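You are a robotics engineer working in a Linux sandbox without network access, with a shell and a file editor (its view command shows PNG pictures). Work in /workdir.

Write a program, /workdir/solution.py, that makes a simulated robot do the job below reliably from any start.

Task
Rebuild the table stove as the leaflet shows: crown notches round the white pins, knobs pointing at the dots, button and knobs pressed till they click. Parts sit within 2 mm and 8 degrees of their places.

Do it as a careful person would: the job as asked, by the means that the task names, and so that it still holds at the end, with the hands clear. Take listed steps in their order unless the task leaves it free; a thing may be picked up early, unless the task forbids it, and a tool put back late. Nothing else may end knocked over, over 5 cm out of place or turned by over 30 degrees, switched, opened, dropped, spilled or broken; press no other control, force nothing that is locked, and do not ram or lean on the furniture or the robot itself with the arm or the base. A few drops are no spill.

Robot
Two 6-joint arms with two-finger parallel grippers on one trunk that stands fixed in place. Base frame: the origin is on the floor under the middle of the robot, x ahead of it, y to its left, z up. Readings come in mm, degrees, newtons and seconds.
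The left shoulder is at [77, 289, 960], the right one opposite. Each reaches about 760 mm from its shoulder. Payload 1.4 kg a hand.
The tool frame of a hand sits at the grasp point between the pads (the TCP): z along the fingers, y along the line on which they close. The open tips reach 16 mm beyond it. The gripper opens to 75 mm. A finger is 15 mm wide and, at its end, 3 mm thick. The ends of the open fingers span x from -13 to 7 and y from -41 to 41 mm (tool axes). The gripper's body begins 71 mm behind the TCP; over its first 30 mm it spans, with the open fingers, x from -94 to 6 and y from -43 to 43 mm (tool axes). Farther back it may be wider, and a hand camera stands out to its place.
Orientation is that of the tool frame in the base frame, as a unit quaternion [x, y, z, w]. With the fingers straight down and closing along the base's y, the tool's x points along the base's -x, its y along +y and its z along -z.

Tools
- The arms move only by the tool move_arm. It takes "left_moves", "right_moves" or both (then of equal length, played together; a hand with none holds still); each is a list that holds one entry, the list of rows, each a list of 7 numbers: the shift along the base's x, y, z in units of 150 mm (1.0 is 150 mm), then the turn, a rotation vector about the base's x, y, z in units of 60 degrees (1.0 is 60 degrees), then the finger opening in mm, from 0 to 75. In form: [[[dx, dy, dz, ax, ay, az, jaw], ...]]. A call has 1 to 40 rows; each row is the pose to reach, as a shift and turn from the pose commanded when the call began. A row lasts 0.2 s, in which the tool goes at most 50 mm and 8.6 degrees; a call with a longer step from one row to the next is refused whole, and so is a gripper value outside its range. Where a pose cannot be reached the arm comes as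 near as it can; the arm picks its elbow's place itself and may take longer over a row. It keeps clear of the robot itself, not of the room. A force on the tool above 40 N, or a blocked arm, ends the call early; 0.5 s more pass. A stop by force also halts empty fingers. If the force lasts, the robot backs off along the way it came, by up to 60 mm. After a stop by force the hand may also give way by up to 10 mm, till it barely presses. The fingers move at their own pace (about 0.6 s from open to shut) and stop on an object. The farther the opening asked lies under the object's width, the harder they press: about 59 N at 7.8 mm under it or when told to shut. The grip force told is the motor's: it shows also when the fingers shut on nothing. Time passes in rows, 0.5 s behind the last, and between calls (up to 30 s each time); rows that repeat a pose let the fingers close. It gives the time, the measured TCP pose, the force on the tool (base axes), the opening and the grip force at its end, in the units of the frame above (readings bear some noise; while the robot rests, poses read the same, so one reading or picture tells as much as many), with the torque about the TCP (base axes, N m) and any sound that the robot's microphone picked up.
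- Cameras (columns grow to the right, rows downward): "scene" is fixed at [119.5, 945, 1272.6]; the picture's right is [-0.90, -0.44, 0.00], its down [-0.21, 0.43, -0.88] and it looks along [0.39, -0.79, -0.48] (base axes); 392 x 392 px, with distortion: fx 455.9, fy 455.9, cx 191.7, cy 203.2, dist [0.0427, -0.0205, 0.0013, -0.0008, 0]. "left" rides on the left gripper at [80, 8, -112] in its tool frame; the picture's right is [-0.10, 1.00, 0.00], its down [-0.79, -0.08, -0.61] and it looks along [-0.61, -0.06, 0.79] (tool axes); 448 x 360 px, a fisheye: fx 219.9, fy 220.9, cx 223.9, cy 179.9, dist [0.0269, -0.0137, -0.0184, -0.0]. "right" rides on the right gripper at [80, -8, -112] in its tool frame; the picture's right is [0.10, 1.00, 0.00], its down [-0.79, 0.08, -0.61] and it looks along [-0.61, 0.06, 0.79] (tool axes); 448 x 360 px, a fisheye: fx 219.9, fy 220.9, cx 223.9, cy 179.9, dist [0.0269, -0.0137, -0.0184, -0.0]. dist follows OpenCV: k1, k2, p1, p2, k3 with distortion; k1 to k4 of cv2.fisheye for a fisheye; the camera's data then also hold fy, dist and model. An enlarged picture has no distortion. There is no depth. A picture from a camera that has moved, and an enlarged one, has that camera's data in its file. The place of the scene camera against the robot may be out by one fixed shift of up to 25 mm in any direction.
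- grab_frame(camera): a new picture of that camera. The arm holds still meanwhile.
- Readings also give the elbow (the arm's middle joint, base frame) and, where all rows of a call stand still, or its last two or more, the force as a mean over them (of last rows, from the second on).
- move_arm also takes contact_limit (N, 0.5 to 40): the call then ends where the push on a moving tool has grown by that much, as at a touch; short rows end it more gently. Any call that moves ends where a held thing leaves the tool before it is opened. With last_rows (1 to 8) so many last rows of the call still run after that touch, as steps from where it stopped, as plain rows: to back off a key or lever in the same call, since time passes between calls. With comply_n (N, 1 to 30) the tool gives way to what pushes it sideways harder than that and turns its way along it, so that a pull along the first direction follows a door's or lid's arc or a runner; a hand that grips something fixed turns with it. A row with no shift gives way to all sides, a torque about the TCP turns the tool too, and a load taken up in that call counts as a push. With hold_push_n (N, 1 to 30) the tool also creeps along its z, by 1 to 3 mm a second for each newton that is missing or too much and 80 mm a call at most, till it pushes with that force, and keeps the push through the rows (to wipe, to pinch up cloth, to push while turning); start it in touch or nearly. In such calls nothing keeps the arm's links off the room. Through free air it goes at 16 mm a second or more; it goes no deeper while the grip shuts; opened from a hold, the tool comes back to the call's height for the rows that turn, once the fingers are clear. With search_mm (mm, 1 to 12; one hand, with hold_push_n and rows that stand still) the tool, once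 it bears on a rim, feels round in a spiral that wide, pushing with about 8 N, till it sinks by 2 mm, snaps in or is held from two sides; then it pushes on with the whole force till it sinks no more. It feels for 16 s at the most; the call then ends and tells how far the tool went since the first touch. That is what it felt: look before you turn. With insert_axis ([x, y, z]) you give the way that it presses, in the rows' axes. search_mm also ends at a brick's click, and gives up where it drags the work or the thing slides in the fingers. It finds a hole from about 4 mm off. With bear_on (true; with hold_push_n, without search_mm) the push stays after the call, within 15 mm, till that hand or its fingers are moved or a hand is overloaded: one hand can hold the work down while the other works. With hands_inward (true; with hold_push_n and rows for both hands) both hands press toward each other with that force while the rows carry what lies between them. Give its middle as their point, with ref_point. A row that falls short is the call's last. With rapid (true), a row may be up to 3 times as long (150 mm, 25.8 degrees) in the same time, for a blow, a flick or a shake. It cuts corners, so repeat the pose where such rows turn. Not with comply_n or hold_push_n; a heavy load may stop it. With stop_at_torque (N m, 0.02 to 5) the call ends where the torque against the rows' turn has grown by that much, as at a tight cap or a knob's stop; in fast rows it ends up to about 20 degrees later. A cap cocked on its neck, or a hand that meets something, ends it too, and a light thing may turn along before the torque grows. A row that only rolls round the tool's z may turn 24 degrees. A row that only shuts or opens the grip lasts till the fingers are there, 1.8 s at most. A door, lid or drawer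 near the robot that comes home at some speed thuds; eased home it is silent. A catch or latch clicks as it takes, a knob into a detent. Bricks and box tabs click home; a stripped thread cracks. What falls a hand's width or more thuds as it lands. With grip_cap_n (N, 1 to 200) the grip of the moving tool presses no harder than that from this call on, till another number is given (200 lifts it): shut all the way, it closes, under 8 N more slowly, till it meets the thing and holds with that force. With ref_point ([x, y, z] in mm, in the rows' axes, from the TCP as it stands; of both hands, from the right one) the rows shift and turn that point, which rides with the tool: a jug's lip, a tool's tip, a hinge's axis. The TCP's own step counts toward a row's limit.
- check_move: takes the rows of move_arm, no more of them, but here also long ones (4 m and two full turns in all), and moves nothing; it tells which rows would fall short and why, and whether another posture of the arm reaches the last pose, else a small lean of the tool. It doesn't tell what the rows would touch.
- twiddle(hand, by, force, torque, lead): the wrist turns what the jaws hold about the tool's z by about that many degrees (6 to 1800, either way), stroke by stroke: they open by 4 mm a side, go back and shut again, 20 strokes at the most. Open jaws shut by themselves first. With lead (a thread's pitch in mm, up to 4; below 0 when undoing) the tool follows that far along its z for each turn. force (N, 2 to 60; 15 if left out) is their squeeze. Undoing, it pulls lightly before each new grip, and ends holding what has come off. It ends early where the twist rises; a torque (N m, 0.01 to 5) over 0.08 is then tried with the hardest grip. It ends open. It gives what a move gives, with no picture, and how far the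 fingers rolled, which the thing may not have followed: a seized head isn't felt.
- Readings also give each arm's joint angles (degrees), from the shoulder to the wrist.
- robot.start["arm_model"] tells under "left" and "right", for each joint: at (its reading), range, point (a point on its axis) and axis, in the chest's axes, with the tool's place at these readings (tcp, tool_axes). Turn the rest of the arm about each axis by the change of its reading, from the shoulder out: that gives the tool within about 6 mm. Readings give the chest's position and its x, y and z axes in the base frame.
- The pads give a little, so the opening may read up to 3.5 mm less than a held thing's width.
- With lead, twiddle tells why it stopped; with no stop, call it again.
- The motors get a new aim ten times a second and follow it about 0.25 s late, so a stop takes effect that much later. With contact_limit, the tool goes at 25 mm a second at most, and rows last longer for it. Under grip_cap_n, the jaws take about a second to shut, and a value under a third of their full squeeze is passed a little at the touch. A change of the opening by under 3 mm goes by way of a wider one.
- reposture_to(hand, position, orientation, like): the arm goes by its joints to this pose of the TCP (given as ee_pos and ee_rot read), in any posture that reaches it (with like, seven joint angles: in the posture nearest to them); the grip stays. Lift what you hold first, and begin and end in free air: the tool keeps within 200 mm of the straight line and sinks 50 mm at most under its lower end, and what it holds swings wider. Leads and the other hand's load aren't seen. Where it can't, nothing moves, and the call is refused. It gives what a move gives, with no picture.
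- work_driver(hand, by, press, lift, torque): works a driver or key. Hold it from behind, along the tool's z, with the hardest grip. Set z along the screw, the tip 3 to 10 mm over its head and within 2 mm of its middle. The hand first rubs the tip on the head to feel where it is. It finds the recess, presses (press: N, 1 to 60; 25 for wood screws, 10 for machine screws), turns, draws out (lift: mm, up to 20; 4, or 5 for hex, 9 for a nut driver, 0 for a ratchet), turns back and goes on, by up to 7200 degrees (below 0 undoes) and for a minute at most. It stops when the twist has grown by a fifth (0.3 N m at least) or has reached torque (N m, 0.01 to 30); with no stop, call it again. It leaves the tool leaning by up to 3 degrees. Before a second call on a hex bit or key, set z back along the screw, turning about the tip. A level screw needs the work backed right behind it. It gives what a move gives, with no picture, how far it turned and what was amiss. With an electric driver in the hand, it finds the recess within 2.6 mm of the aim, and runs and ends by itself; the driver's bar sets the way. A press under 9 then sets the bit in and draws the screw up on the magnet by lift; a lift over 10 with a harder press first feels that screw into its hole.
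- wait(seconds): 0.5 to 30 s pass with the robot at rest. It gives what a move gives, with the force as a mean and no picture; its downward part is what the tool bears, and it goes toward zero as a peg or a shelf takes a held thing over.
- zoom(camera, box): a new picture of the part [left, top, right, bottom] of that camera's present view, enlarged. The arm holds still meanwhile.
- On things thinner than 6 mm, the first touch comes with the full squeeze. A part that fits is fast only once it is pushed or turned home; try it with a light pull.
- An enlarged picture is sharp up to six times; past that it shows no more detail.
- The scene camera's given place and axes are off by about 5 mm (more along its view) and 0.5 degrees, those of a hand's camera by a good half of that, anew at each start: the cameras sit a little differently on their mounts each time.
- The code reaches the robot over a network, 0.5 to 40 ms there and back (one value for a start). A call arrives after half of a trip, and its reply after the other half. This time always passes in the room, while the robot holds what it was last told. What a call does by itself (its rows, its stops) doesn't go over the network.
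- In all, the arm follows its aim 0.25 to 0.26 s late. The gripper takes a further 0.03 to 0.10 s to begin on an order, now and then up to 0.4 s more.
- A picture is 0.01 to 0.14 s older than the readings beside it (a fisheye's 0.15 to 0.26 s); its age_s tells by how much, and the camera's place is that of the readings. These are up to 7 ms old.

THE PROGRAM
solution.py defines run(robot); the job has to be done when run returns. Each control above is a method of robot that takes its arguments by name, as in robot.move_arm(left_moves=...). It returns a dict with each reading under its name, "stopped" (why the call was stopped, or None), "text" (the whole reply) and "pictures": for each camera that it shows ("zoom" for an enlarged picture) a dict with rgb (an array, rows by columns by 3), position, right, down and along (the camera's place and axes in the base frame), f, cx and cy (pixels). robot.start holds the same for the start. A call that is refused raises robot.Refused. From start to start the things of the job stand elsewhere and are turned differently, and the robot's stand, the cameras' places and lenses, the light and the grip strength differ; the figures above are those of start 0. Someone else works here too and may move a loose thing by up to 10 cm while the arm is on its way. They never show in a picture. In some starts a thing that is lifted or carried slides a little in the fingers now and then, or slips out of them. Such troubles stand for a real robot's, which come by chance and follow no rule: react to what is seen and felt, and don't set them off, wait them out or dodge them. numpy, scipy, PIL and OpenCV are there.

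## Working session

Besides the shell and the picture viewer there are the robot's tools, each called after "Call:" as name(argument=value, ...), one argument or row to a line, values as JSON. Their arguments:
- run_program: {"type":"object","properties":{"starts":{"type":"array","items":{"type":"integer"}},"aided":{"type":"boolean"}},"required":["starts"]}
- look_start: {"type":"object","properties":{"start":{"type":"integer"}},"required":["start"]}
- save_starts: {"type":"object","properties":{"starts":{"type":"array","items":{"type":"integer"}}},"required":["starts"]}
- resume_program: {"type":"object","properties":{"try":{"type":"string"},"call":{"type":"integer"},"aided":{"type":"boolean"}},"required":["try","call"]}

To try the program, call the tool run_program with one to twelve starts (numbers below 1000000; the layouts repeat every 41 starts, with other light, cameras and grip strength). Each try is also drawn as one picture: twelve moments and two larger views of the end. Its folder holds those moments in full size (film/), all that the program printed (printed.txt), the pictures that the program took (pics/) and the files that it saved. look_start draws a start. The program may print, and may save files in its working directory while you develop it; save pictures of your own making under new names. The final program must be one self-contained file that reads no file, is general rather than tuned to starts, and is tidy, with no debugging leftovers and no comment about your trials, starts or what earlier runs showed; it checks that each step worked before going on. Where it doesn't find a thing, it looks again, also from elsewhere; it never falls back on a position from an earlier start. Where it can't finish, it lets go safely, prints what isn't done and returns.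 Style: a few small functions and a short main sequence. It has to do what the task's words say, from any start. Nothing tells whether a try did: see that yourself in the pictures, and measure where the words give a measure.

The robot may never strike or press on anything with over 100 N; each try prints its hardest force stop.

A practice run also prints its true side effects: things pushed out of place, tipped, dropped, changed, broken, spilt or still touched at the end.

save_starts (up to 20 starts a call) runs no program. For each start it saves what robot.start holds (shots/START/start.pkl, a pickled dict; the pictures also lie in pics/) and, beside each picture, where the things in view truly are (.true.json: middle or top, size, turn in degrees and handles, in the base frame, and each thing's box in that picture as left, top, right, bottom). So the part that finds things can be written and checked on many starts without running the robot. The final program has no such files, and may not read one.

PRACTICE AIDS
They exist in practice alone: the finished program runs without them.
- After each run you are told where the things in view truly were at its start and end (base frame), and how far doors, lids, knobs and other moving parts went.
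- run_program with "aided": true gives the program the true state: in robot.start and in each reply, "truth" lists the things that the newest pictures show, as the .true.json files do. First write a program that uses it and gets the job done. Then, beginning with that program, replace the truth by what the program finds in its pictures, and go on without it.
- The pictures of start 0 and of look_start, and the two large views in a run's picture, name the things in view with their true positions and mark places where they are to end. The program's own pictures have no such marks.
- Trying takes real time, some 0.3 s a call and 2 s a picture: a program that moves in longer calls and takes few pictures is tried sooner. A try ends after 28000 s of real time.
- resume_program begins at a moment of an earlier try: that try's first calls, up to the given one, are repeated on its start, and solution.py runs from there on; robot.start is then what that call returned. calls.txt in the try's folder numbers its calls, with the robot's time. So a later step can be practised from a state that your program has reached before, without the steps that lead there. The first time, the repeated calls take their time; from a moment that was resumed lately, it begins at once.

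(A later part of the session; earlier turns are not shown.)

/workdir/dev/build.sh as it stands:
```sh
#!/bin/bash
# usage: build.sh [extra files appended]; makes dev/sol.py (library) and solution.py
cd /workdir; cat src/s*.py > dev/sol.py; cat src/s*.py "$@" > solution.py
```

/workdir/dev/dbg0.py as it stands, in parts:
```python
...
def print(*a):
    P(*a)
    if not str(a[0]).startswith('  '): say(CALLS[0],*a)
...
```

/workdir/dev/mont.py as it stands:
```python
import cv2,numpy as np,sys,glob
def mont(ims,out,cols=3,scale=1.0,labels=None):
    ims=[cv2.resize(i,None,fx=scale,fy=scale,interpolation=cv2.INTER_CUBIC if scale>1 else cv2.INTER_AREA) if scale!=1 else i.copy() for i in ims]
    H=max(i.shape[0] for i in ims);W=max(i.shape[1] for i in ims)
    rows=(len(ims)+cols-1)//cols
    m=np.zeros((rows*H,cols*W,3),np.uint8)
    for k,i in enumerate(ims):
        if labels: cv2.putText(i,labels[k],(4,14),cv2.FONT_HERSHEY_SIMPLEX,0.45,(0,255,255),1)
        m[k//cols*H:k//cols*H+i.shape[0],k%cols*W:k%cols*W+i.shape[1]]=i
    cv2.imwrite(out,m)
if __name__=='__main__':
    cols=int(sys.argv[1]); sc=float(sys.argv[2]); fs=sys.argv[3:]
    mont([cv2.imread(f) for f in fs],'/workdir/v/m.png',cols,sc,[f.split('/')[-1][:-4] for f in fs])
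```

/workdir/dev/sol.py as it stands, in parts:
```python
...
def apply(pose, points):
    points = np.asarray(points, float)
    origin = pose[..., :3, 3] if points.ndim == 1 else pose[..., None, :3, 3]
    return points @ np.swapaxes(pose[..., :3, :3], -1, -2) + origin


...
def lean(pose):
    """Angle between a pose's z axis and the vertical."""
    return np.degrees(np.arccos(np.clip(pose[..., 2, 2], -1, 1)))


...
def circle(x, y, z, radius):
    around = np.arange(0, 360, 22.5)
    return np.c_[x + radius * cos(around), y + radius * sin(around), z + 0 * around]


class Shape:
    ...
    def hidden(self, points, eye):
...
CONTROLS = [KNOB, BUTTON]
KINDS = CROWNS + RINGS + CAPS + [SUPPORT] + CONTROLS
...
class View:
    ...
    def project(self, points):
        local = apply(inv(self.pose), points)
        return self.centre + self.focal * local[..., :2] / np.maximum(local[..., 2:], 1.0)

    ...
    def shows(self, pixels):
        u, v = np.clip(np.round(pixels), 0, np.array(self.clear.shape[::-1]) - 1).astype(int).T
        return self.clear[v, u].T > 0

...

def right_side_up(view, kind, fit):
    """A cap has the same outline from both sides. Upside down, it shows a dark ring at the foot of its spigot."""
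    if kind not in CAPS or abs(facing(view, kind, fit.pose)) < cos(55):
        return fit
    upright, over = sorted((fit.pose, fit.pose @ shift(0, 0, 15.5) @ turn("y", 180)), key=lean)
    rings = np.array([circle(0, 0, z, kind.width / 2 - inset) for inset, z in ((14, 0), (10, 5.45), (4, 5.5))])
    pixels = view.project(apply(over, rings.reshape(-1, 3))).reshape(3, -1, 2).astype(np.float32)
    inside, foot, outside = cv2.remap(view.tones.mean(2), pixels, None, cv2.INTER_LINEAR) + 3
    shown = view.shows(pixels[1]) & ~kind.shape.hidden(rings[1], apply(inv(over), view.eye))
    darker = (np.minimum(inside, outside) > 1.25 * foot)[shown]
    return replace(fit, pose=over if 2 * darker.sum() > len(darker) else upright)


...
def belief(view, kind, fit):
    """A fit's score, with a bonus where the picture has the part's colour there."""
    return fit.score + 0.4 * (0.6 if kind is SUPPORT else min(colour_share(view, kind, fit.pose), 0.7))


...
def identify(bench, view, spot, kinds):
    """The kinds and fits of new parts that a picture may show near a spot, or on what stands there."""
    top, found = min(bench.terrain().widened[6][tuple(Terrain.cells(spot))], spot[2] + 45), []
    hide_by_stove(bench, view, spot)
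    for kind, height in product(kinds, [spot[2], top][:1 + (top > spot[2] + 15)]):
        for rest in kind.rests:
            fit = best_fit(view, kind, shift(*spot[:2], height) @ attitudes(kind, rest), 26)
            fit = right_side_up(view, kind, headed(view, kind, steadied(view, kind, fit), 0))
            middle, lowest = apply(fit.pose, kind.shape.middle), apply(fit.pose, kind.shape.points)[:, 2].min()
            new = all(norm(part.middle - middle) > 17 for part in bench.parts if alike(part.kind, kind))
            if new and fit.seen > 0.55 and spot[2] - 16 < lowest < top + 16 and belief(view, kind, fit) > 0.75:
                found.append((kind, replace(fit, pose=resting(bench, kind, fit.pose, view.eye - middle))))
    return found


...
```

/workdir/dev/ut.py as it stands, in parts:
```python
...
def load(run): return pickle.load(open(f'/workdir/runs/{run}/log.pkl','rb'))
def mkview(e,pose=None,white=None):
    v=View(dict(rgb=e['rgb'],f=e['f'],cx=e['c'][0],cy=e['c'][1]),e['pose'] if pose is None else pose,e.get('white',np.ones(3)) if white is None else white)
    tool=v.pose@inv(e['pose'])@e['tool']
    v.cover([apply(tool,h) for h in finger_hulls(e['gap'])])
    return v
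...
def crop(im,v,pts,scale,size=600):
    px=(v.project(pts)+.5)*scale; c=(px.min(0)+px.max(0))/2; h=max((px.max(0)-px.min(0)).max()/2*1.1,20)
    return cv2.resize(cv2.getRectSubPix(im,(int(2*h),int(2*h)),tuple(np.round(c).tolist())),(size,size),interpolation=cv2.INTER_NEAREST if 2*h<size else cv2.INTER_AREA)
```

Call:
run_program(
  starts=[166,52,135,182,59,109],
  aided=true,
)

```text
start 166: the program ran to its end; ended at 380 s after 189 calls; force stops 0; side effects: none; picture: runs/032_start166/film.png
truly, at the start (base frame, mm): table stove middle [502.0, 239.0, 784.0], turned -90.0 degrees; large burner crown middle [596.0, -16.0, 761.0], turned -3.0 degrees; large flame ring middle [707.0, -170.0, 745.0], turned -131.0 degrees; large stove cap middle [527.0, -261.0, 746.0], turned 41.0 degrees; stove pan support middle [591.0, 598.0, 771.0], turned 25.0 degrees; small burner crown middle [562.0, -115.0, 761.0], turned 73.0 degrees; small flame ring middle [485.0, -187.0, 753.0], turned -28.0 degrees; small stove cap middle [288.0, 27.0, 746.0], turned 89.0 degrees; stove pan support middle [303.0, 534.0, 770.0], turned -71.0 degrees; stove knob middle [304.0, -42.0, 755.0], turned 56.0 degrees; stove knob middle [327.0, -95.0, 758.0], turned -73.0 degrees; spark button middle [309.0, -263.0, 748.0], turned 173.0 degrees; burner board middle [460.0, -95.0, 747.0], turned -90.0 degrees
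truly, at the end (base frame, mm): 
189 Not done: large crown, small crown, large flame ring, small flame ring, large cap, small cap, pan support, pan support, knob, button, knob
189 END calls 189 pics 25 real 545 cpu 39

start 52: the program ran to its end; ended at 400 s after 208 calls; force stops 0; side effects: none; picture: runs/032_start52/film.png
truly, at the start (base frame, mm): table stove middle [435.0, 230.0, 784.0], turned -90.0 degrees; large burner crown middle [482.0, 5.0, 761.0], turned -84.0 degrees; large flame ring middle [455.0, -277.0, 745.0], turned -134.0 degrees; large stove cap middle [253.0, 157.0, 746.0], turned -13.0 degrees; stove pan support middle [561.0, 558.0, 771.0], turned 80.0 degrees; small burner crown middle [505.0, -133.0, 761.0], turned -45.0 degrees; small flame ring middle [610.0, -77.0, 745.0], turned 81.0 degrees; small stove cap middle [402.0, -43.0, 759.0], turned 173.0 degrees; stove pan support middle [320.0, 530.0, 775.0], turned 35.0 degrees; stove knob middle [330.0, -63.0, 758.0], turned 91.0 degrees; stove knob middle [284.0, -94.0, 758.0], turned 18.0 degrees; spark button middle [288.0, -257.0, 748.0], turned -110.0 degrees; support board middle [415.0, 522.0, 744.0], turned -90.0 degrees; burner board middle [410.0, -95.0, 747.0], turned -90.0 degrees; stove leaflet middle [682.0, 185.0, 873.0], turned -90.0 degrees
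truly, at the end (base frame, mm): table stove middle [435.0, 230.0, 784.0], turned -90.0 degrees; large burner crown middle [482.0, 5.0, 761.0], turned -84.0 degrees; large flame ring middle [455.0, -277.0, 745.0], turned -134.0 degrees; large stove cap middle [253.0, 157.0, 746.0], turned -13.0 degrees; stove pan support middle [561.0, 558.0, 771.0], turned 80.0 degrees; small burner crown middle [505.0, -133.0, 761.0], turned -45.0 degrees; small flame ring middle [610.0, -77.0, 745.0], turned 81.0 degrees; small stove cap middle [402.0, -43.0, 759.0], turned 173.0 degrees; stove pan support middle [320.0, 530.0, 775.0], turned 35.0 degrees; stove knob middle [325.0, -260.0, 750.0], turned 108.0 degrees; stove knob middle [282.0, -94.0, 758.0], turned 19.0 degrees; spark button middle [330.0, -141.0, 757.0], turned -4.0 degrees; support board middle [415.0, 522.0, 744.0], turned -90.0 degrees; burner board middle [410.0, -95.0, 747.0], turned -90.0 degrees
208 Not done: large crown, small crown, large flame ring, small flame ring, large cap, small cap, pan support, pan support, knob, button, knob
208 END calls 208 pics 20 real 588 cpu 39

start 135: the program ran to its end; ended at 409 s after 207 calls; force stops 0; side effects: none; picture: runs/032_start135/film.png
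truly, at the start (base frame, mm): table stove middle [431.0, 132.0, 784.0], turned -93.0 degrees; large burner crown middle [510.0, -123.0, 761.0], turned 60.0 degrees; large flame ring middle [615.0, -190.0, 745.0], turned 66.0 degrees; large stove cap middle [250.0, -191.0, 747.0], turned 13.0 degrees; stove pan support middle [603.0, 468.0, 771.0], turned 150.0 degrees; small burner crown middle [494.0, -348.0, 753.0], turned 164.0 degrees; small flame ring middle [628.0, -355.0, 745.0], turned 117.0 degrees; small stove cap middle [249.0, -5.0, 746.0], turned -79.0 degrees; stove pan support middle [395.0, 494.0, 775.0], turned 107.0 degrees; stove knob middle [275.0, -88.0, 758.0], turned -74.0 degrees; stove knob middle [337.0, -218.0, 758.0], turned -58.0 degrees; spark button middle [279.0, -291.0, 756.0], turned -155.0 degrees; burner board middle [410.0, -195.0, 747.0], turned -90.0 degrees; stove leaflet middle [693.0, 88.0, 873.0], turned -93.0 degrees
truly, at the end (base frame, mm): table stove middle [431.0, 132.0, 784.0], turned -93.0 degrees; large burner crown middle [510.0, -123.0, 761.0], turned 60.0 degrees; large flame ring middle [615.0, -190.0, 745.0], turned 66.0 degrees; large stove cap middle [250.0, -191.0, 747.0], turned 13.0 degrees; stove pan support middle [603.0, 468.0, 771.0], turned 150.0 degrees; small burner crown middle [494.0, -348.0, 753.0], turned 164.0 degrees; small flame ring middle [628.0, -355.0, 745.0], turned 117.0 degrees; small stove cap middle [249.0, -5.0, 746.0], turned -79.0 degrees; stove pan support middle [395.0, 494.0, 775.0], turned 107.0 degrees; stove knob middle [331.0, 403.0, 758.0], turned 163.0 degrees; stove knob middle [337.0, -218.0, 758.0], turned -58.0 degrees; spark button middle [463.0, -262.0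, 757.0], turned -45.0 degrees; support board middle [430.0, 445.0, 744.0], turned -89.0 degrees; burner board middle [410.0, -195.0, 747.0], turned -90.0 degrees
207 Not done: large crown, small crown, large flame ring, small flame ring, large cap, small cap, pan support, pan support, knob, button, knob
207 END calls 207 pics 26 real 592 cpu 45

start 182: the program ran to its end; ended at 292 s after 139 calls; force stops 0; side effects: none; picture: runs/032_start182/film.png
truly, at the start (base frame, mm): table stove middle [522.0, 185.0, 784.0], turned 91.0 degrees; large burner crown middle [579.0, -88.0, 761.0], turned 110.0 degrees; large flame ring middle [390.0, -276.0, 749.0], turned -177.0 degrees; large stove cap middle [477.0, -73.0, 754.0], turned -120.0 degrees; stove pan support middle [604.0, 568.0, 771.0], turned 132.0 degrees; small burner crown middle [614.0, -320.0, 753.0], turned -111.0 degrees; small flame ring middle [583.0, -184.0, 753.0], turned 19.0 degrees; small stove cap middle [709.0, -77.0, 746.0], turned 143.0 degrees; stove pan support middle [398.0, 566.0, 771.0], turned 8.0 degrees; stove knob middle [391.0, -53.0, 758.0], turned -16.0 degrees; stove knob middle [324.0, -216.0, 750.0], turned -167.0 degrees; spark button middle [554.0, -286.0, 748.0], turned -67.0 degrees; burner board middle [510.0, -145.0, 747.0], turned -90.0 degrees
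truly, at the end (base frame, mm): table stove middle [522.0, 185.0, 784.0], turned 91.0 degrees; large burner crown middle [579.0, -88.0, 761.0], turned 110.0 degrees; large flame ring middle [390.0, -276.0, 749.0], turned -177.0 degrees; large stove cap middle [477.0, -73.0, 754.0], turned -120.0 degrees; stove pan support middle [604.0, 568.0, 771.0], turned 132.0 degrees; small burner crown middle [614.0, -320.0, 753.0], turned -111.0 degrees; small flame ring middle [583.0, -184.0, 753.0], turned 19.0 degrees; small stove cap middle [709.0, -77.0, 746.0], turned 143.0 degrees; stove pan support middle [398.0, 566.0, 771.0], turned 8.0 degrees; stove knob middle [421.0, -104.0, 758.0], turned -14.0 degrees; stove knob middle [324.0, -216.0, 750.0], turned -167.0 degrees; spark button middle [463.0, -142.0, 757.0], turned 88.0 degrees; support board middle [491.0, 492.0, 744.0], turned -90.0 degrees; burner board middle [510.0, -145.0, 747.0], turned -90.0 degrees
139 Not done: large crown, small crown, large flame ring, small flame ring, large cap, small cap, pan support, pan support, knob, button, knob
139 END calls 139 pics 17 real 442 cpu 36

start 59: the program ran to its end; ended at 376 s after 196 calls; force stops 0; side effects: none; picture: runs/032_start59/film.png
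truly, at the start (base frame, mm): table stove middle [522.0, 185.0, 784.0], turned 91.0 degrees; large burner crown middle [579.0, -88.0, 761.0], turned 110.0 degrees; large flame ring middle [390.0, -276.0, 749.0], turned -177.0 degrees; large stove cap middle [477.0, -73.0, 754.0], turned -120.0 degrees; stove pan support middle [604.0, 568.0, 771.0], turned 132.0 degrees; small burner crown middle [614.0, -321.0, 753.0], turned -111.0 degrees; small flame ring middle [583.0, -184.0, 753.0], turned 19.0 degrees; small stove cap middle [709.0, -77.0, 746.0], turned 143.0 degrees; stove pan support middle [398.0, 566.0, 771.0], turned 8.0 degrees; stove knob middle [391.0, -53.0, 758.0], turned -16.0 degrees; stove knob middle [324.0, -216.0, 750.0], turned -167.0 degrees; spark button middle [554.0, -286.0, 748.0], turned -67.0 degrees; burner board middle [510.0, -145.0, 747.0], turned -90.0 degrees
truly, at the end (base frame, mm): table stove middle [522.0, 185.0, 784.0], turned 91.0 degrees; large burner crown middle [579.0, -88.0, 761.0], turned 110.0 degrees; large flame ring middle [390.0, -276.0, 749.0], turned -177.0 degrees; large stove cap middle [477.0, -73.0, 754.0], turned -120.0 degrees; stove pan support middle [604.0, 568.0, 771.0], turned 132.0 degrees; small burner crown middle [614.0, -321.0, 753.0], turned -111.0 degrees; small flame ring middle [583.0, -184.0, 753.0], turned 19.0 degrees; small stove cap middle [709.0, -77.0, 746.0], turned 143.0 degrees; stove pan support middle [398.0, 566.0, 771.0], turned 8.0 degrees; stove knob middle [404.0, -84.0, 758.0], turned -27.0 degrees; stove knob middle [324.0, -216.0, 750.0], turned -167.0 degrees; spark button middle [462.0, -143.0, 757.0], turned 88.0 degrees; support board middle [491.0, 492.0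, 744.0], turned -90.0 degrees; burner board middle [510.0, -145.0, 747.0], turned -90.0 degrees
196 Not done: large crown, small crown, large flame ring, small flame ring, large cap, small cap, pan support, pan support, knob, button, knob
196 END calls 196 pics 23 real 559 cpu 41

start 109: the program ran to its end; ended at 401 s after 202 calls; force stops 0; side effects: none; picture: runs/032_start109/film.png
truly, at the start (base frame, mm): table stove middle [429.0, 181.0, 784.0], turned -88.0 degrees; large burner crown middle [567.0, -80.0, 753.0], turned -99.0 degrees; large flame ring middle [452.0, -85.0, 753.0], turned 64.0 degrees; large stove cap middle [379.0, -147.0, 754.0], turned -106.0 degrees; stove pan support middle [595.0, 546.0, 771.0], turned 84.0 degrees; small burner crown middle [494.0, -327.0, 753.0], turned -102.0 degrees; small flame ring middle [284.0, -263.0, 751.0], turned -37.0 degrees; small stove cap middle [255.0, -156.0, 747.0], turned -63.0 degrees; stove pan support middle [290.0, 512.0, 771.0], turned 99.0 degrees; stove knob middle [390.0, -13.0, 754.0], turned -87.0 degrees; stove knob middle [336.0, -209.0, 758.0], turned 90.0 degrees; spark button middle [338.0, -326.0, 748.0], turned -41.0 degrees; burner board middle [410.0, -145.0, 747.0], turned -90.0 degrees; stove leaflet middle [705.0, 180.0, 873.0], turned -90.0 degrees; support board middle [426.0, 500.0, 744.0], turned -85.0 degrees
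truly, at the end (base frame, mm): table stove middle [429.0, 181.0, 784.0], turned -88.0 degrees; large burner crown middle [567.0, -80.0, 753.0], turned -99.0 degrees; large flame ring middle [452.0, -85.0, 753.0], turned 64.0 degrees; large stove cap middle [379.0, -147.0, 754.0], turned -106.0 degrees; stove pan support middle [595.0, 546.0, 771.0], turned 84.0 degrees; small burner crown middle [494.0, -327.0, 753.0], turned -102.0 degrees; small flame ring middle [284.0, -263.0, 751.0], turned -37.0 degrees; small stove cap middle [255.0, -156.0, 747.0], turned -63.0 degrees; stove pan support middle [290.0, 512.0, 771.0], turned 99.0 degrees; stove knob middle [501.0, -122.0, 762.0], turned -135.0 degrees; stove knob middle [336.0, -209.0, 758.0], turned 90.0 degrees; spark button middle [445.0, -162.0, 756.0], turned -159.0 degrees; support board middle [426.0, 500.0, 744.0], turned -85.0 degrees; burner board middle [410.0, -145.0, 747.0], turned -90.0 degrees
202 Not done: small crown, large crown, small flame ring, large flame ring, small cap, large cap, pan support, pan support, knob, button, knob
202 END calls 202 pics 20 real 580 cpu 40
```

```bash
cd /workdir; dev/build.sh; cd dev; cat > t78.py <<'E'
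from ut import *
K={k.name:k for k in KINDS}
ims=[];lab=[];rows=[]
def ratio(v,pose):
    rings=np.array([circle(0,0,0,r) for r in (1.8,6.3)])
    px=v.project(apply(pose,rings.reshape(-1,3))).reshape(2,-1,2).astype(np.float32)
    a,b=cv2.remap(v.tones.mean(2),px,None,cv2.INTER_LINEAR)+3
    return np.median(a)/np.median(b)
for d in sorted(glob.glob('/workdir/runs/032_start*')):
    L=pickle.load(open(d+'/log.pkl','rb'))
    for i,e in enumerate(L):
        F=[f for f in e['fits'] if f[0] in('knob','button')]
        inv_=[f for f in F if lean(f[1])>140]
        if not inv_: continue
        up=[f for f in F if lean(f[1])<40]
        f=max(inv_,key=lambda f:f[2]); u=max([g[2] for g in up],default=0)
        v=mkview(e); k=K[f[0]]
        im=cv2.resize(v.rgb[...,::-1],None,fx=2,fy=2,interpolation=cv2.INTER_CUBIC)
        ims.append(crop(im,v,apply(f[1],k.shape.points)*1,2,150)); lab.append('%.2f %.2f r%.2f'%(f[2],u,ratio(v,f[1])))
mont(ims,'/workdir/v/m.png',10,1,lab); print(len(ims))
E
python t78.py
```

```text
72
```

View /workdir/v/m.png

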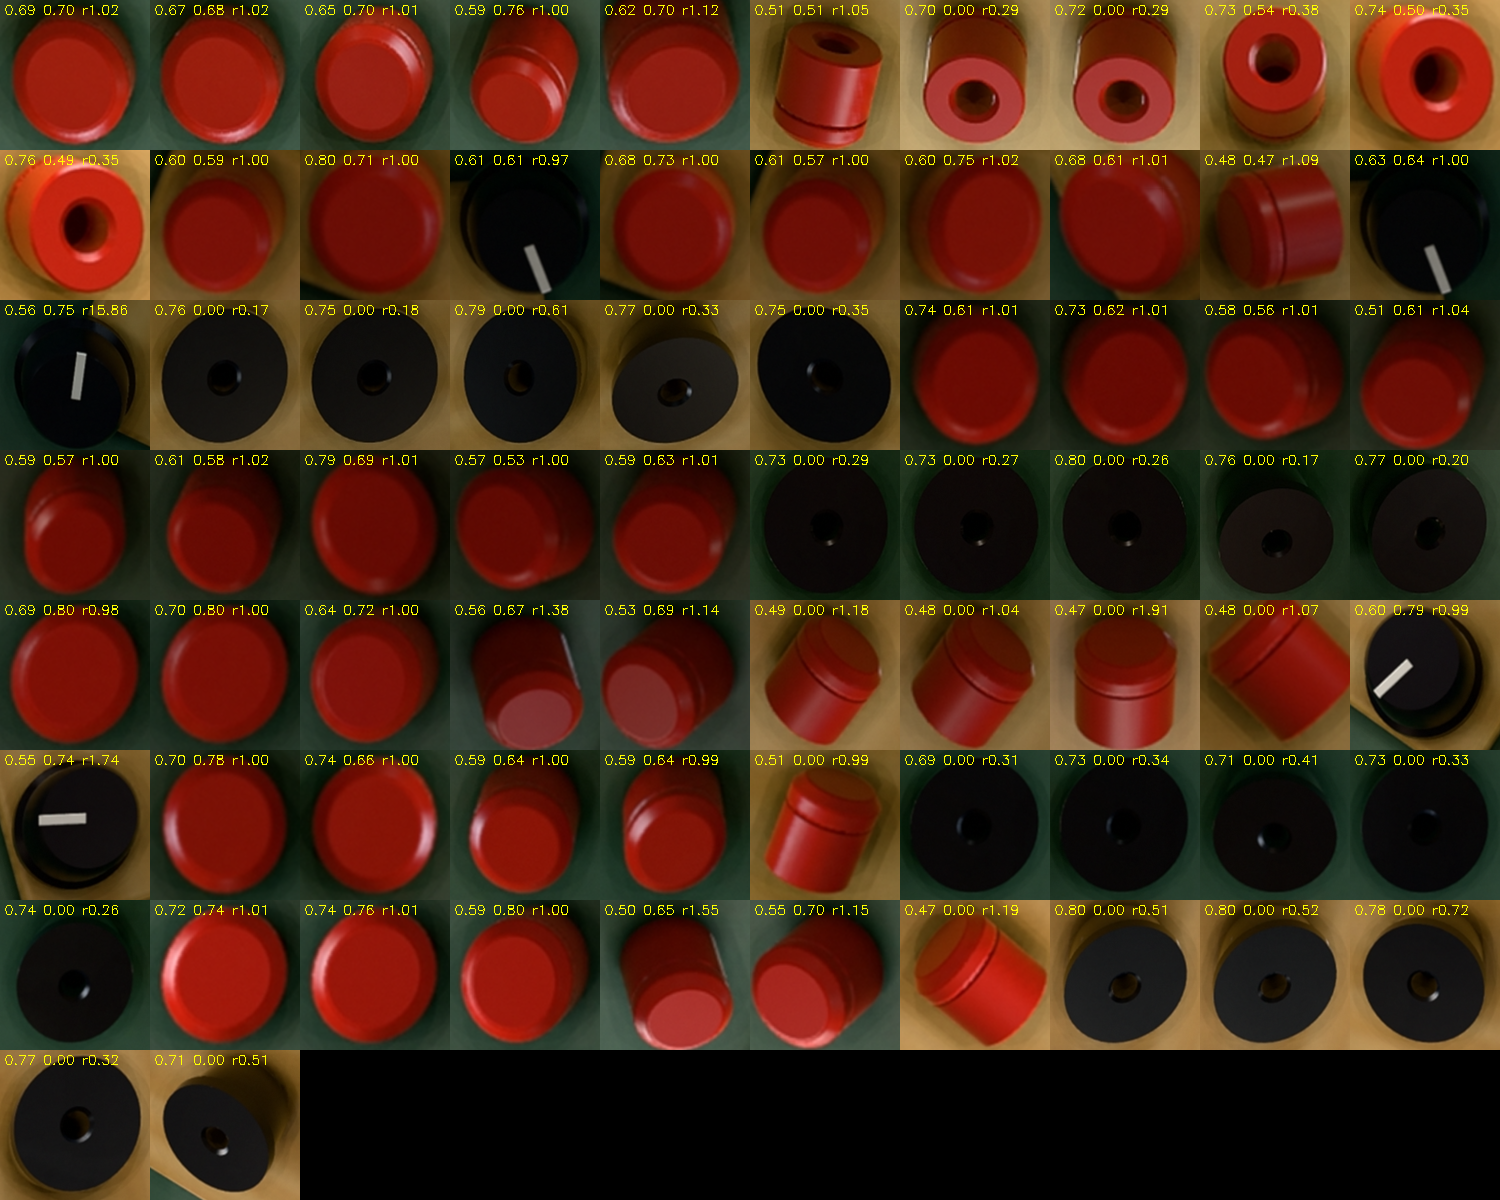

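```bash
cd /workdir/dev; cat ed.py; cat > /tmp/e.py <<'E'
p='/workdir/src/s8_bench.py'; s=open(p).read()
def sub(a,b):
    global s
    assert s.count(a)==1,a
    s=s.replace(a,b)
sub('''def right_side_up(view, kind, fit):''','''def shades(view, pose, rings):
    """The picture's brightness along rings of points on a part."""
    return cv2.remap(view.tones.mean(2), view.project(apply(pose, rings)).astype(np.float32), None, cv2.INTER_LINEAR) + 3


def lacks_hole(view, kind, pose):
    """Whether this pose has a knob or the button upside down, though the picture shows no dark hole in it."""
    hole, face = np.median(shades(view, pose, [circle(0, 0, 0, 1.8), circle(0, 0, 0, 6.3)]), 1)
    return kind in CONTROLS and lean(pose) > 130 and hole > 0.86 * face


def right_side_up(view, kind, fit):''')
sub('''    pixels = view.project(apply(over, rings.reshape(-1, 3))).reshape(3, -1, 2).astype(np.float32)
    inside, foot, outside = cv2.remap(view.tones.mean(2), pixels, None, cv2.INTER_LINEAR) + 3
    shown = view.shows(pixels[1]) & ~kind.shape.hidden(rings[1], apply(inv(over), view.eye))
''','''    inside, foot, outside = shades(view, over, rings)
    shown = view.shows(view.project(apply(over, rings[1]))) & ~kind.shape.hidden(rings[1], apply(inv(over), view.eye))
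''')
sub('''            if new and fit.seen > 0.55 and spot[2] - 16 < lowest < top + 16 and belief(view, kind, fit) > 0.75:
''','''            likely = fit.seen > 0.55 and belief(view, kind, fit) > 0.75 and not lacks_hole(view, kind, fit.pose)
            if new and likely and spot[2] - 16 < lowest < top + 16:
''')
open(p,'w').write(s)
E
python /tmp/e.py; ./build.sh; python lint.py sol.py | grep -v "unused local"; time python t72.py 032
```

```text
def sub(f,a,b):
    f='/workdir/'+f; s=open(f).read(); assert s.count(a)==1,(f,a,s.count(a)); open(f,'w').write(s.replace(a,b))
def between(f,a,b,new):
    f='/workdir/'+f; s=open(f).read(); i=s.index(a); j=s.index(b,i) if b else len(s); open(f,'w').write(s[:i]+new+s[j:])
unused globals ['run', 'stove_shape']
stored only set()
max line 141 lines 1902
131
032_start166 0 button 0.61 [ 299. -264.  749.] 1 was button 0.61 [ 299. -264.  749.] 1 ; button 0.74 [ 299. -264.  749.] 179
real	0m34.740s
user	1m3.272s
sys	0m2.676s
```

```bash
cd /workdir; cp -r src dev/src_033; python - <<'E'
import glob,re,collections
c=collections.Counter(); used=set()
for d in glob.glob('runs/*_start*'):
    n,s=map(int,re.findall(r'\d+',d)); used.add(s)
    if 27<=n<=31: c[s%41]+=1
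print([(l,c[l]) for l in range(31)]); print(sorted(used))
E
cat src/s2_kin.py src/s3_shape.py src/s7_cal.py
```

```text
[(0, 1), (1, 3), (2, 2), (3, 2), (4, 1), (5, 7), (6, 2), (7, 1), (8, 1), (9, 2), (10, 2), (11, 1), (12, 3), (13, 1), (14, 1), (15, 0), (16, 2), (17, 3), (18, 3), (19, 1), (20, 1), (21, 1), (22, 1), (23, 1), (24, 1), (25, 0), (26, 2), (27, 5), (28, 0), (29, 0), (30, 3)]
[0, 1, 2, 3, 4, 5, 7, 8, 9, 10, 11, 12, 13, 14, 15, 16, 17, 18, 19, 20, 21, 22, 23, 24, 25, 26, 27, 28, 29, 30, 42, 43, 44, 45, 46, 47, 49, 50, 51, 52, 53, 55, 57, 58, 59, 63, 67, 68, 71, 82, 83, 87, 99, 103, 109, 112, 128, 135, 140, 150, 166, 167, 169, 170, 171, 173, 174, 177, 180, 182, 183, 184, 187]
# ---------------------------------------------------------------- the arm's kinematics

UPPER_ARM, FOREARM, ELBOW_OFFSET = 264.0, np.hypot(245, 60), angle(60, 245)
JOINT_LOW = np.array([-140, -80, 29, -85, -84, -115])
JOINT_HIGH = np.array([140, 112, 168, 85, 84, 115])


def forward(foot, joints):
    """Tool pose for the six joint angles of the arm that stands at foot."""
    swing, shoulder, elbow, wrist, yaw, roll = np.moveaxis(joints, -1, 0)
    forearm, pitch = shoulder + elbow - ELBOW_OFFSET, shoulder + elbow + wrist - 90
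    out = 20 + UPPER_ARM * sin(shoulder) + FOREARM * sin(forearm) + 74.2 * cos(pitch)
    up = UPPER_ARM * cos(shoulder) + FOREARM * cos(forearm) - 74.2 * sin(pitch)
    hand = turn("y", pitch) @ turn("z", yaw) @ turn("x", roll) @ turn("y", 90) @ shift(44, 0, 166.2)
    return shift(*foot) @ turn("z", swing) @ shift(out, 0, up) @ hand


def inverse(foot, tool):
    """Joint angles for a tool pose. Beyond its reach the elbow comes out straight, which is outside its limits."""
    x, y, z = np.moveaxis(apply(tool, [-44, 0, -166.2]) - foot, -1, 0)
    swing = angle(y, x)
    hand = turn("z", -swing) @ tool
    pitch, yaw = angle(-hand[..., 2, 2], hand[..., 0, 2]), np.degrees(np.arcsin(np.clip(hand[..., 1, 2], -1, 1)))
    rest = turn("z", -yaw) @ turn("y", -pitch) @ hand
    out, up = np.hypot(x, y) - 20 - 74.2 * cos(pitch), z + 74.2 * sin(pitch)
    cosine = (out ** 2 + up ** 2 - UPPER_ARM ** 2 - FOREARM ** 2) / (2 * UPPER_ARM * FOREARM)
    bend = np.degrees(np.arccos(np.clip(cosine, -1, 1)))
    shoulder = angle(out, up) - angle(FOREARM * sin(bend), UPPER_ARM + FOREARM * cos(bend))
    elbow = bend + ELBOW_OFFSET
    roll = angle(rest[..., 2, 1], rest[..., 1, 1])
    return np.stack([swing, shoulder, elbow, pitch + 90 - shoulder - elbow, yaw, roll], -1)


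def nudge(joints, way):
    """The change of the joints that shifts the tool by a short way, to first order."""
    return (inverse(-0.001 * way, forward(np.zeros(3), joints)) - joints) / 0.001


def sag(flaws, joints):
    """Errors of the joint readings: six offsets, and a give under the arm's weight."""
    _, shoulder, elbow, wrist, yaw, _ = np.moveaxis(joints, -1, 0)
    pitch = shoulder + elbow + wrist - 90
    at_wrist = cos(pitch) * (0.9 + 0.45 * cos(yaw))
    at_elbow = at_wrist + 4.7 * sin(shoulder + elbow - ELBOW_OFFSET)
    at_shoulder = at_elbow + 7.7 * sin(shoulder)
    torques = np.stack([0 * yaw, at_shoulder, at_elbow, at_wrist, -0.45 * sin(pitch) * sin(yaw), 0 * yaw], -1)
    return flaws[:6] + torques * np.r_[0, flaws[6:10], 0]


# ---------------------------------------------------------------- shapes

def circle(x, y, z, radius):
    around = np.arange(0, 360, 22.5)
    return np.c_[x + radius * cos(around), y + radius * sin(around), z + 0 * around]


class Shape:
    """The edges that a camera sees of a thing.

    bodies: (x, y, profile) of turned solids. A profile is a loop of corners (radius, height), from the bottom outward;
    a corner with a third entry is too soft or dark to show unless it forms the outline.
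    marks: lines of points drawn on the thing.  wires: (radius, line of points) of round rods.
    notch: half the width of a cut in the rim on the x axis.
    plate: (points, outward headings, profile) of a straight-sided plate.
    """

    def __init__(self, bodies=(), marks=(), wires=(), notch=0.0, plate=((), (), ())):
        rims, walls, slabs = [np.empty((0, 13))] + [self.rim(*plate, k) for k in range(1, len(plate[2]) - 1)], [], []
        self.hulls = [np.array(line) + [0, 0, r] for r, line in wires]
        for x, y, corners in bodies:
            profile = np.array([corner[:2] for corner in corners], float)
            for k, ((r, z), (dr, dz)) in enumerate(zip(profile, np.roll(profile, -1, 0) - profile)):
                if r > 0:
                    rim = self.rim((x, y), np.linspace(0, 360, int(np.clip(4 * r, 12, 72)), endpoint=False), corners, k)
                    rims.append(rim[(abs(rim[:, 1]) >= notch) | (rim[:, 0] < 0.8 * profile[:, 0].max())])
                self.hulls.append(np.vstack([circle(x, y, z, r), circle(x, y, z + dz, r + dr)]))
                if r > 0 and dz > 3:
                    walls += [(x, y, r + t * dr, z + t * dz, dr / dz, side)
                              for t in np.linspace(0.2, 0.8, int(dz / 2)) for side in (1, -1)]
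            slabs += [(x, y, *slab) for slab in self.slices(profile)]
        self.marks = np.vstack([np.empty((0, 6))] + [self.sample(line, 1.0) for line in marks])
        self.wires = np.vstack([np.empty((0, 7))] + [np.insert(self.sample(line, 3.0), 6, r, 1) for r, line in wires])
        self.rims = np.vstack(rims)
        self.walls, self.slabs = np.reshape(walls, (-1, 6)).T, np.reshape(slabs, (-1, 6)).T
        self.points = np.vstack([self.rims[:, :3], self.wires[:, :3]])
        self.radius, self.height = norm(self.points[:, :2], axis=1).max(), self.points[:, 2].max()
        self.middle = np.array([0, 0, self.height / 2])

    @staticmethod
    def rim(origins, outward, corners, k):
        """A profile's corner along a rim: rows of point, direction, the normals of its two faces, and whether it shows."""
        before, (r, z), after = (np.array(corners[n % len(corners)][:2]) for n in (k - 1, k, k + 1))
        x, y, ones = cos(outward), sin(outward), np.ones(len(outward))
        faces = [np.c_[up * x, up * y, -out * ones] for out, up in ((r, z) - before, after - (r, z))]
        return np.c_[origins + r * np.c_[x, y], z * ones, -y, x, 0 * ones, faces[0], faces[1], ones * (len(corners[k]) == 2)]

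    @staticmethod
    def sample(line, gap):
        """Points along a line, each with the line's direction."""
        line = np.array(line, float)
        return np.array([np.r_[a + (b - a) * (k + 0.5) / n, unit(b - a)] for a, b in zip(line, line[1:])
                         for n in [max(1, round(norm(b - a) / gap))] for k in range(n)])

    @staticmethod
    def slices(profile):
        """Flat rings (inner and outer radius, bottom, top) that fill a turned solid."""
        (r0, z0), (r1, z1) = profile.T, np.roll(profile, -1, 0).T
        levels = np.unique(z0)
        for low, high in zip(levels, levels[1:]):
            k = (z0 < (low + high) / 2) != (z1 < (low + high) / 2)
            radii = np.array([np.sort(r0[k] + (z - z0[k]) / (z1[k] - z0[k]) * (r1[k] - r0[k])) for z in (low, high)])
            yield radii[:, 0].max() + 0.05 if radii[:, 0].any() else -1, radii[:, -1].min() - 0.05, low + 0.02, high - 0.02

    def hidden(self, points, eye):
        x, y, inner, outer, low, high = self.slabs
        ray = eye - points + 1e-6
        x, y, dx, dy = points[:, :1] - x, points[:, 1:2] - y, ray[:, :1], ray[:, 1:2]
        a, b = (low - points[:, 2:]) / ray[:, 2:], (high - points[:, 2:]) / ray[:, 2:]
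        enter, leave = np.maximum(np.minimum(a, b), 0), np.minimum(np.maximum(a, b), 1)
        nearest = np.clip(-(x * dx + y * dy) / (dx * dx + dy * dy), enter, leave)
        r0, r1, r = ((x + t * dx) ** 2 + (y + t * dy) ** 2 for t in (enter, leave, nearest))
        return ((leave > enter) & (r < outer * abs(outer)) & (np.maximum(r0, r1) > inner * abs(inner))).any(1)

    def edges(self, eye):
        """The edges and outlines seen from eye: rows of point, direction, and which side is the lighter one, if known."""
        x, y, r, z, slope, side = self.walls
        grazing = (r + slope * (eye[2] - z)) / np.hypot(eye[0] - x, eye[1] - y)
        a = angle(eye[1] - y, eye[0] - x) + side * np.degrees(np.arccos(np.clip(grazing, -1, 1)))
        walls = np.c_[x + r * cos(a), y + r * sin(a), z, slope * cos(a), slope * sin(a), 1 + 0 * a][abs(grazing) < 0.95]
        across = unit(np.cross(self.wires[:, 3:6], eye - self.wires[:, :3])) * self.wires[:, 6:]
        wires = [np.insert(self.wires[:, :6] + side * np.c_[across, 0 * across], 6, -side, 1) for side in (1, -1)]
        before, after = (((eye - self.rims[:, :3]) * self.rims[:, k:k + 3]).sum(1) > 0 for k in (6, 9))
        rims = self.rims[np.where(self.rims[:, 12], before | after, before != after), :6]
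        edges = np.vstack([np.insert(np.vstack([rims, walls, self.marks]), 6, 0, 1), *wires])
        return edges[~self.hidden(edges[:, :3], eye)]


class Assembly:
    """The edges of several things, each a shape and a pose, as far as they lie within span of a middle."""
    radius = 25.0

    def __init__(self, members, middle, span):
        self.members, self.middle, self.span = members, middle, span

    def edges(self, eye):
        edges = [shape.edges(apply(inv(pose), eye)) for shape, pose in self.members]
        edges = np.vstack([np.c_[apply(pose, own[:, :3]), own[:, 3:6] @ pose[:3, :3].T, own[:, 6]]
                           for own, (_, pose) in zip(edges, self.members)])
        edges = edges[norm(edges[:, :2] - self.middle[:2], axis=1) < self.span]
        for shape, pose in self.members:
            edges = edges[~shape.hidden(apply(inv(pose), edges[:, :3]), apply(inv(pose), eye))]
        return edges


# ---------------------------------------------------------------- finding the stove and calibrating the arms

STOVE_SHAPES = {side: stove_shape(side) for side in (1, -1)}
STOVE_FIELD, STOVE_BOX, STOVE_MIDDLE = block(-135, 70, -160, 160, 0), block(-148, 92, -180, 180, 0), (-17, 0, 0)
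GAS_INLET = block(92, 114, -152, -115, -20)
RANDOM = np.random.default_rng(0)


def lookouts(arm, terrain, count):
    """Postures with the hand high above the table and clear of all, and the tool's pose in each."""
    joints = RANDOM.uniform([-75, -25, 40, 35, -40, -100], [75, 70, 140, 120, 40, 100], (count, 6))
    joints[:, 3] += 90 - joints[:, 1] - joints[:, 2]
    joints = joints[abs(joints[:, 3]) < 82]
    tools = arm.tool_at(joints)
    points = apply(tools, hand_points(75)[::5])
    free = ((points[..., 2] > 905) & (terrain.depth(points, 16) < -35) & (points[..., 1] * np.sign(arm.foot[1]) > -260)
            & (abs(points[..., 1]) < 680) & (points[..., 0] + 0.7 * np.maximum(points[..., 2] - 960, 0) > 215)).all(1)
    joints, tools = joints[free], tools[free]
    free = arm.leeway(tools) > (5 if arm.flaws.any() else 25)
    return joints[free], tools[free]


def view_costs(arm, tools, target, distance, aslant=False):
    """How poorly the camera shows a target: from this distance, steeply or aslant, and clear of the fingers."""
    cameras = tools @ arm.lens
    away = cameras[:, :3, 3] - target
    x, y, z = -np.einsum("nij,ni->jn", cameras[:, :3, :3], away)
    slope = angle(np.hypot(away[:, 0], away[:, 1]), away[:, 2])
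    costs = (angle(x, z) / 14) ** 2 + ((angle(y, z) + 22) / 5) ** 2 + (norm(away, axis=1) / distance - 1) ** 2 * 30
    return costs + np.square((slope - 43) / 5 if aslant else slope / 25)


def dark_spots(view):
    """Pixels of the dark spots that are about as large as the stove's sockets."""
    grey = view.rgb.astype(np.float32).mean(2)
    around = cv2.morphologyEx(cv2.blur(grey, (3, 3)), cv2.MORPH_CLOSE, np.ones((41, 41)))
    _, _, stats, centres = cv2.connectedComponentsWithStats((grey < 0.42 * around).astype(np.uint8))
    areas = stats[:, 4] / np.square([view.scale(point) for point in view.onto(centres, STOVE_TOP)])
    return centres[(areas > 60) & (areas < 420) & (stats[:, 4] > 0.4 * stats[:, 2] * stats[:, 3]) & view.shows(centres)]


def socket_matches(view):
    """The likeliest ways to pair sockets with dark spots, as (sockets, pixels), the camera's tilt being in doubt."""
    spots, model, true_pose, found = dark_spots(view), SOCKETS[:, :2] @ [1, 1j], view.pose, {}
    for tilt in [(a, b, 0, 0, 0, 0) for a in (0, -8, 8) for b in (0, -8, 8)] if len(spots) > 4 else []:
        view.pose = true_pose @ from_twist(np.array(tilt, float))
        places = view.onto(spots, STOVE_TOP + 4)[:, :2] @ [1, 1j]
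        for i, j in ((0, 4), (2, 6), (0, 3), (4, 7), (1, 5)):
            factors = (model[j] - model[i]) / (places - places[:, None] + 1e-9)
            for first, second in np.argwhere(abs(np.log(abs(factors))) < 0.25):
                misses = abs(model[i] + (places - places[first]) * factors[first, second] - model[:, None])
                pairs = tuple(np.where(misses.min(1) < 10, misses.argmin(1), -1))
                key = min(pairs, pairs[::-1])
                found[key] = max(found.get(key, 0), np.maximum(1 - misses.min(1) / 20, 0).sum())
    view.pose = true_pose
    best = [np.array(pairs) for pairs in sorted(found, key=found.get, reverse=True)[:3]]
    return [(SOCKETS[pairs >= 0], spots[pairs[pairs >= 0]]) for pairs in best if (pairs >= 0).sum() > 4]


def find_stove(view, large_sides=(1, -1)):
    """The stove's fit in a picture and the side of its large burner, or None."""
    lens = np.array([[view.focal, 0, view.centre[0]], [0, view.focal, view.centre[1]], [0, 0, 1]])
    found = []
    for sockets, pixels in socket_matches(view):
        _, spin, place = cv2.solvePnP(sockets, pixels, lens, None, flags=cv2.SOLVEPNP_SQPNP)
        pose = view.pose @ pose_of(Rotation.from_rotvec(spin.ravel()), place.ravel())
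        if lean(pose) < 20:
            found += [(refine(view, STOVE_SHAPES[side], pose @ turn("z", half), (4, 3, 2, 2), (5,) * 3 + (20,) * 3), side)
                      for half in (0, 180) for side in large_sides]
    best = max(found, key=lambda candidate: candidate[0].score, default=None)
    return best if best and best[0].score > 0.3 and best[0].seen > 0.5 else None


def calibrate(sightings, stove):
    """Sets the arms' flaws so that all sightings agree, and returns the stove's pose.

    sightings: for each arm a list of (joint readings, the stove's pose in the camera's frame, weights).
    """
    spread = np.r_[1.5, [3.0] * 5, 0.4, 0.4, 1.5, 1.5, [0.35] * 3, [2.5] * 3, 30, 8, 8]
    ahead = np.array([0, 10, 90, 80, 0, 0.0])

    def stove_pose(x):
        return shift(x[0], x[1], STOVE_TOP + x[2]) @ turn("z", x[3])

    def misfit(x):
        errors = [x[2:3]]
        for (arm, seen), flaws in zip(sightings.items(), x[4:].reshape(-1, 19)):
            arm.flaws = flaws
            errors += [flaws / spread, (arm.tool_at(ahead) - forward(arm.foot, ahead))[:3, 3] / 6]
            if seen:
                joints, poses, weights = map(np.array, zip(*seen))
                twists = to_twist(inv(arm.tool_at(joints) @ arm.lens @ poses) @ stove_pose(x))
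                errors.append(np.einsum("nij,nj->ni", weights, twists).ravel())
        return np.concatenate(errors)

    start = np.r_[stove[:2, 3], 0, heading(stove), np.concatenate([arm.flaws for arm in sightings])]
    solution = least_squares(misfit, start, loss="soft_l1", f_scale=2.0, ftol=1e-4, x_scale="jac").x
    misfit(solution)
    return stove_pose(solution)


def sighting(arm, view, fit):
    doubt = inv(fit.certainty) + np.diag(np.square([0.15] * 3 + [0.5] * 3))
    return arm.joints, inv(view.pose) @ fit.pose, np.linalg.cholesky(inv(doubt)).T


def white_of(view, stove):
    """The colour of the stove's white top in a picture."""
    tones = view.tones[(view.silhouette([apply(stove, STOVE_FIELD)]) & view.clear) > 0]
    return np.median(tones / (tones.mean(1, keepdims=True) + 1e-6), 0)


def study_stove(arms):
    """Looks at the stove from many postures of each arm. Returns its pose and its large burner's side."""
    sightings, stove, sides = {arm: [] for arm in arms}, None, (1, -1)
    terrain = Terrain(surroundings(380, 200, 150), 860)
    park(arms[1], terrain)
    for arm in arms:
        visited = []
        for attempt in range(14):
            guess = shift(480 + 80 * sin(140 * attempt), 170 - 80 * sin(230 * attempt), STOVE_TOP)
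            field = apply(guess, block(-230, 230, -270, 270, 0)) if stove is None else apply(stove, STOVE_FIELD)
            joints, tools = lookouts(arm, terrain, 30000)
            costs = view_costs(arm, tools, field.mean(0), 340 if stove is None else 260)
            for posture in visited:
                costs += 14 * np.exp(-np.square((joints - posture) / [30, 30, 45, 45, 40, 80]).sum(1))
            visited.append(joints[costs.argmin()])
            arm.travel(tools[costs.argmin()], terrain)
            margin = 1.1 if len(sightings[arm]) > 1 else 1.35
            view = arm.look(field.mean(0) + margin * (field - field.mean(0)))
            found = find_stove(view, sides)
            if found:
                sightings[arm].append(sighting(arm, view, found[0]))
                arm.white = arm.white + (white_of(view, found[0].pose) - arm.white) / len(sightings[arm])
                stove, sides = calibrate(sightings, found[0].pose if stove is None else stove), found[1:]
            if len(sightings[arm]) == 7:
                break
        else:
            raise Mishap("the stove was not found")
        terrain = Terrain(surroundings(*apply(stove, STOVE_MIDDLE)[:2]), 860)
        park(arm, terrain)
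    return stove, sides[0]


def park(arm, terrain):
    arm.travel(arm.tool_at(np.array([30 if arm.side == "left" else -10, -35, 115, 60, 0, 0.0])), terrain)
```

```bash
cd /workdir; dev/build.sh dev/dbg0.py
```

```text
(no output)
```

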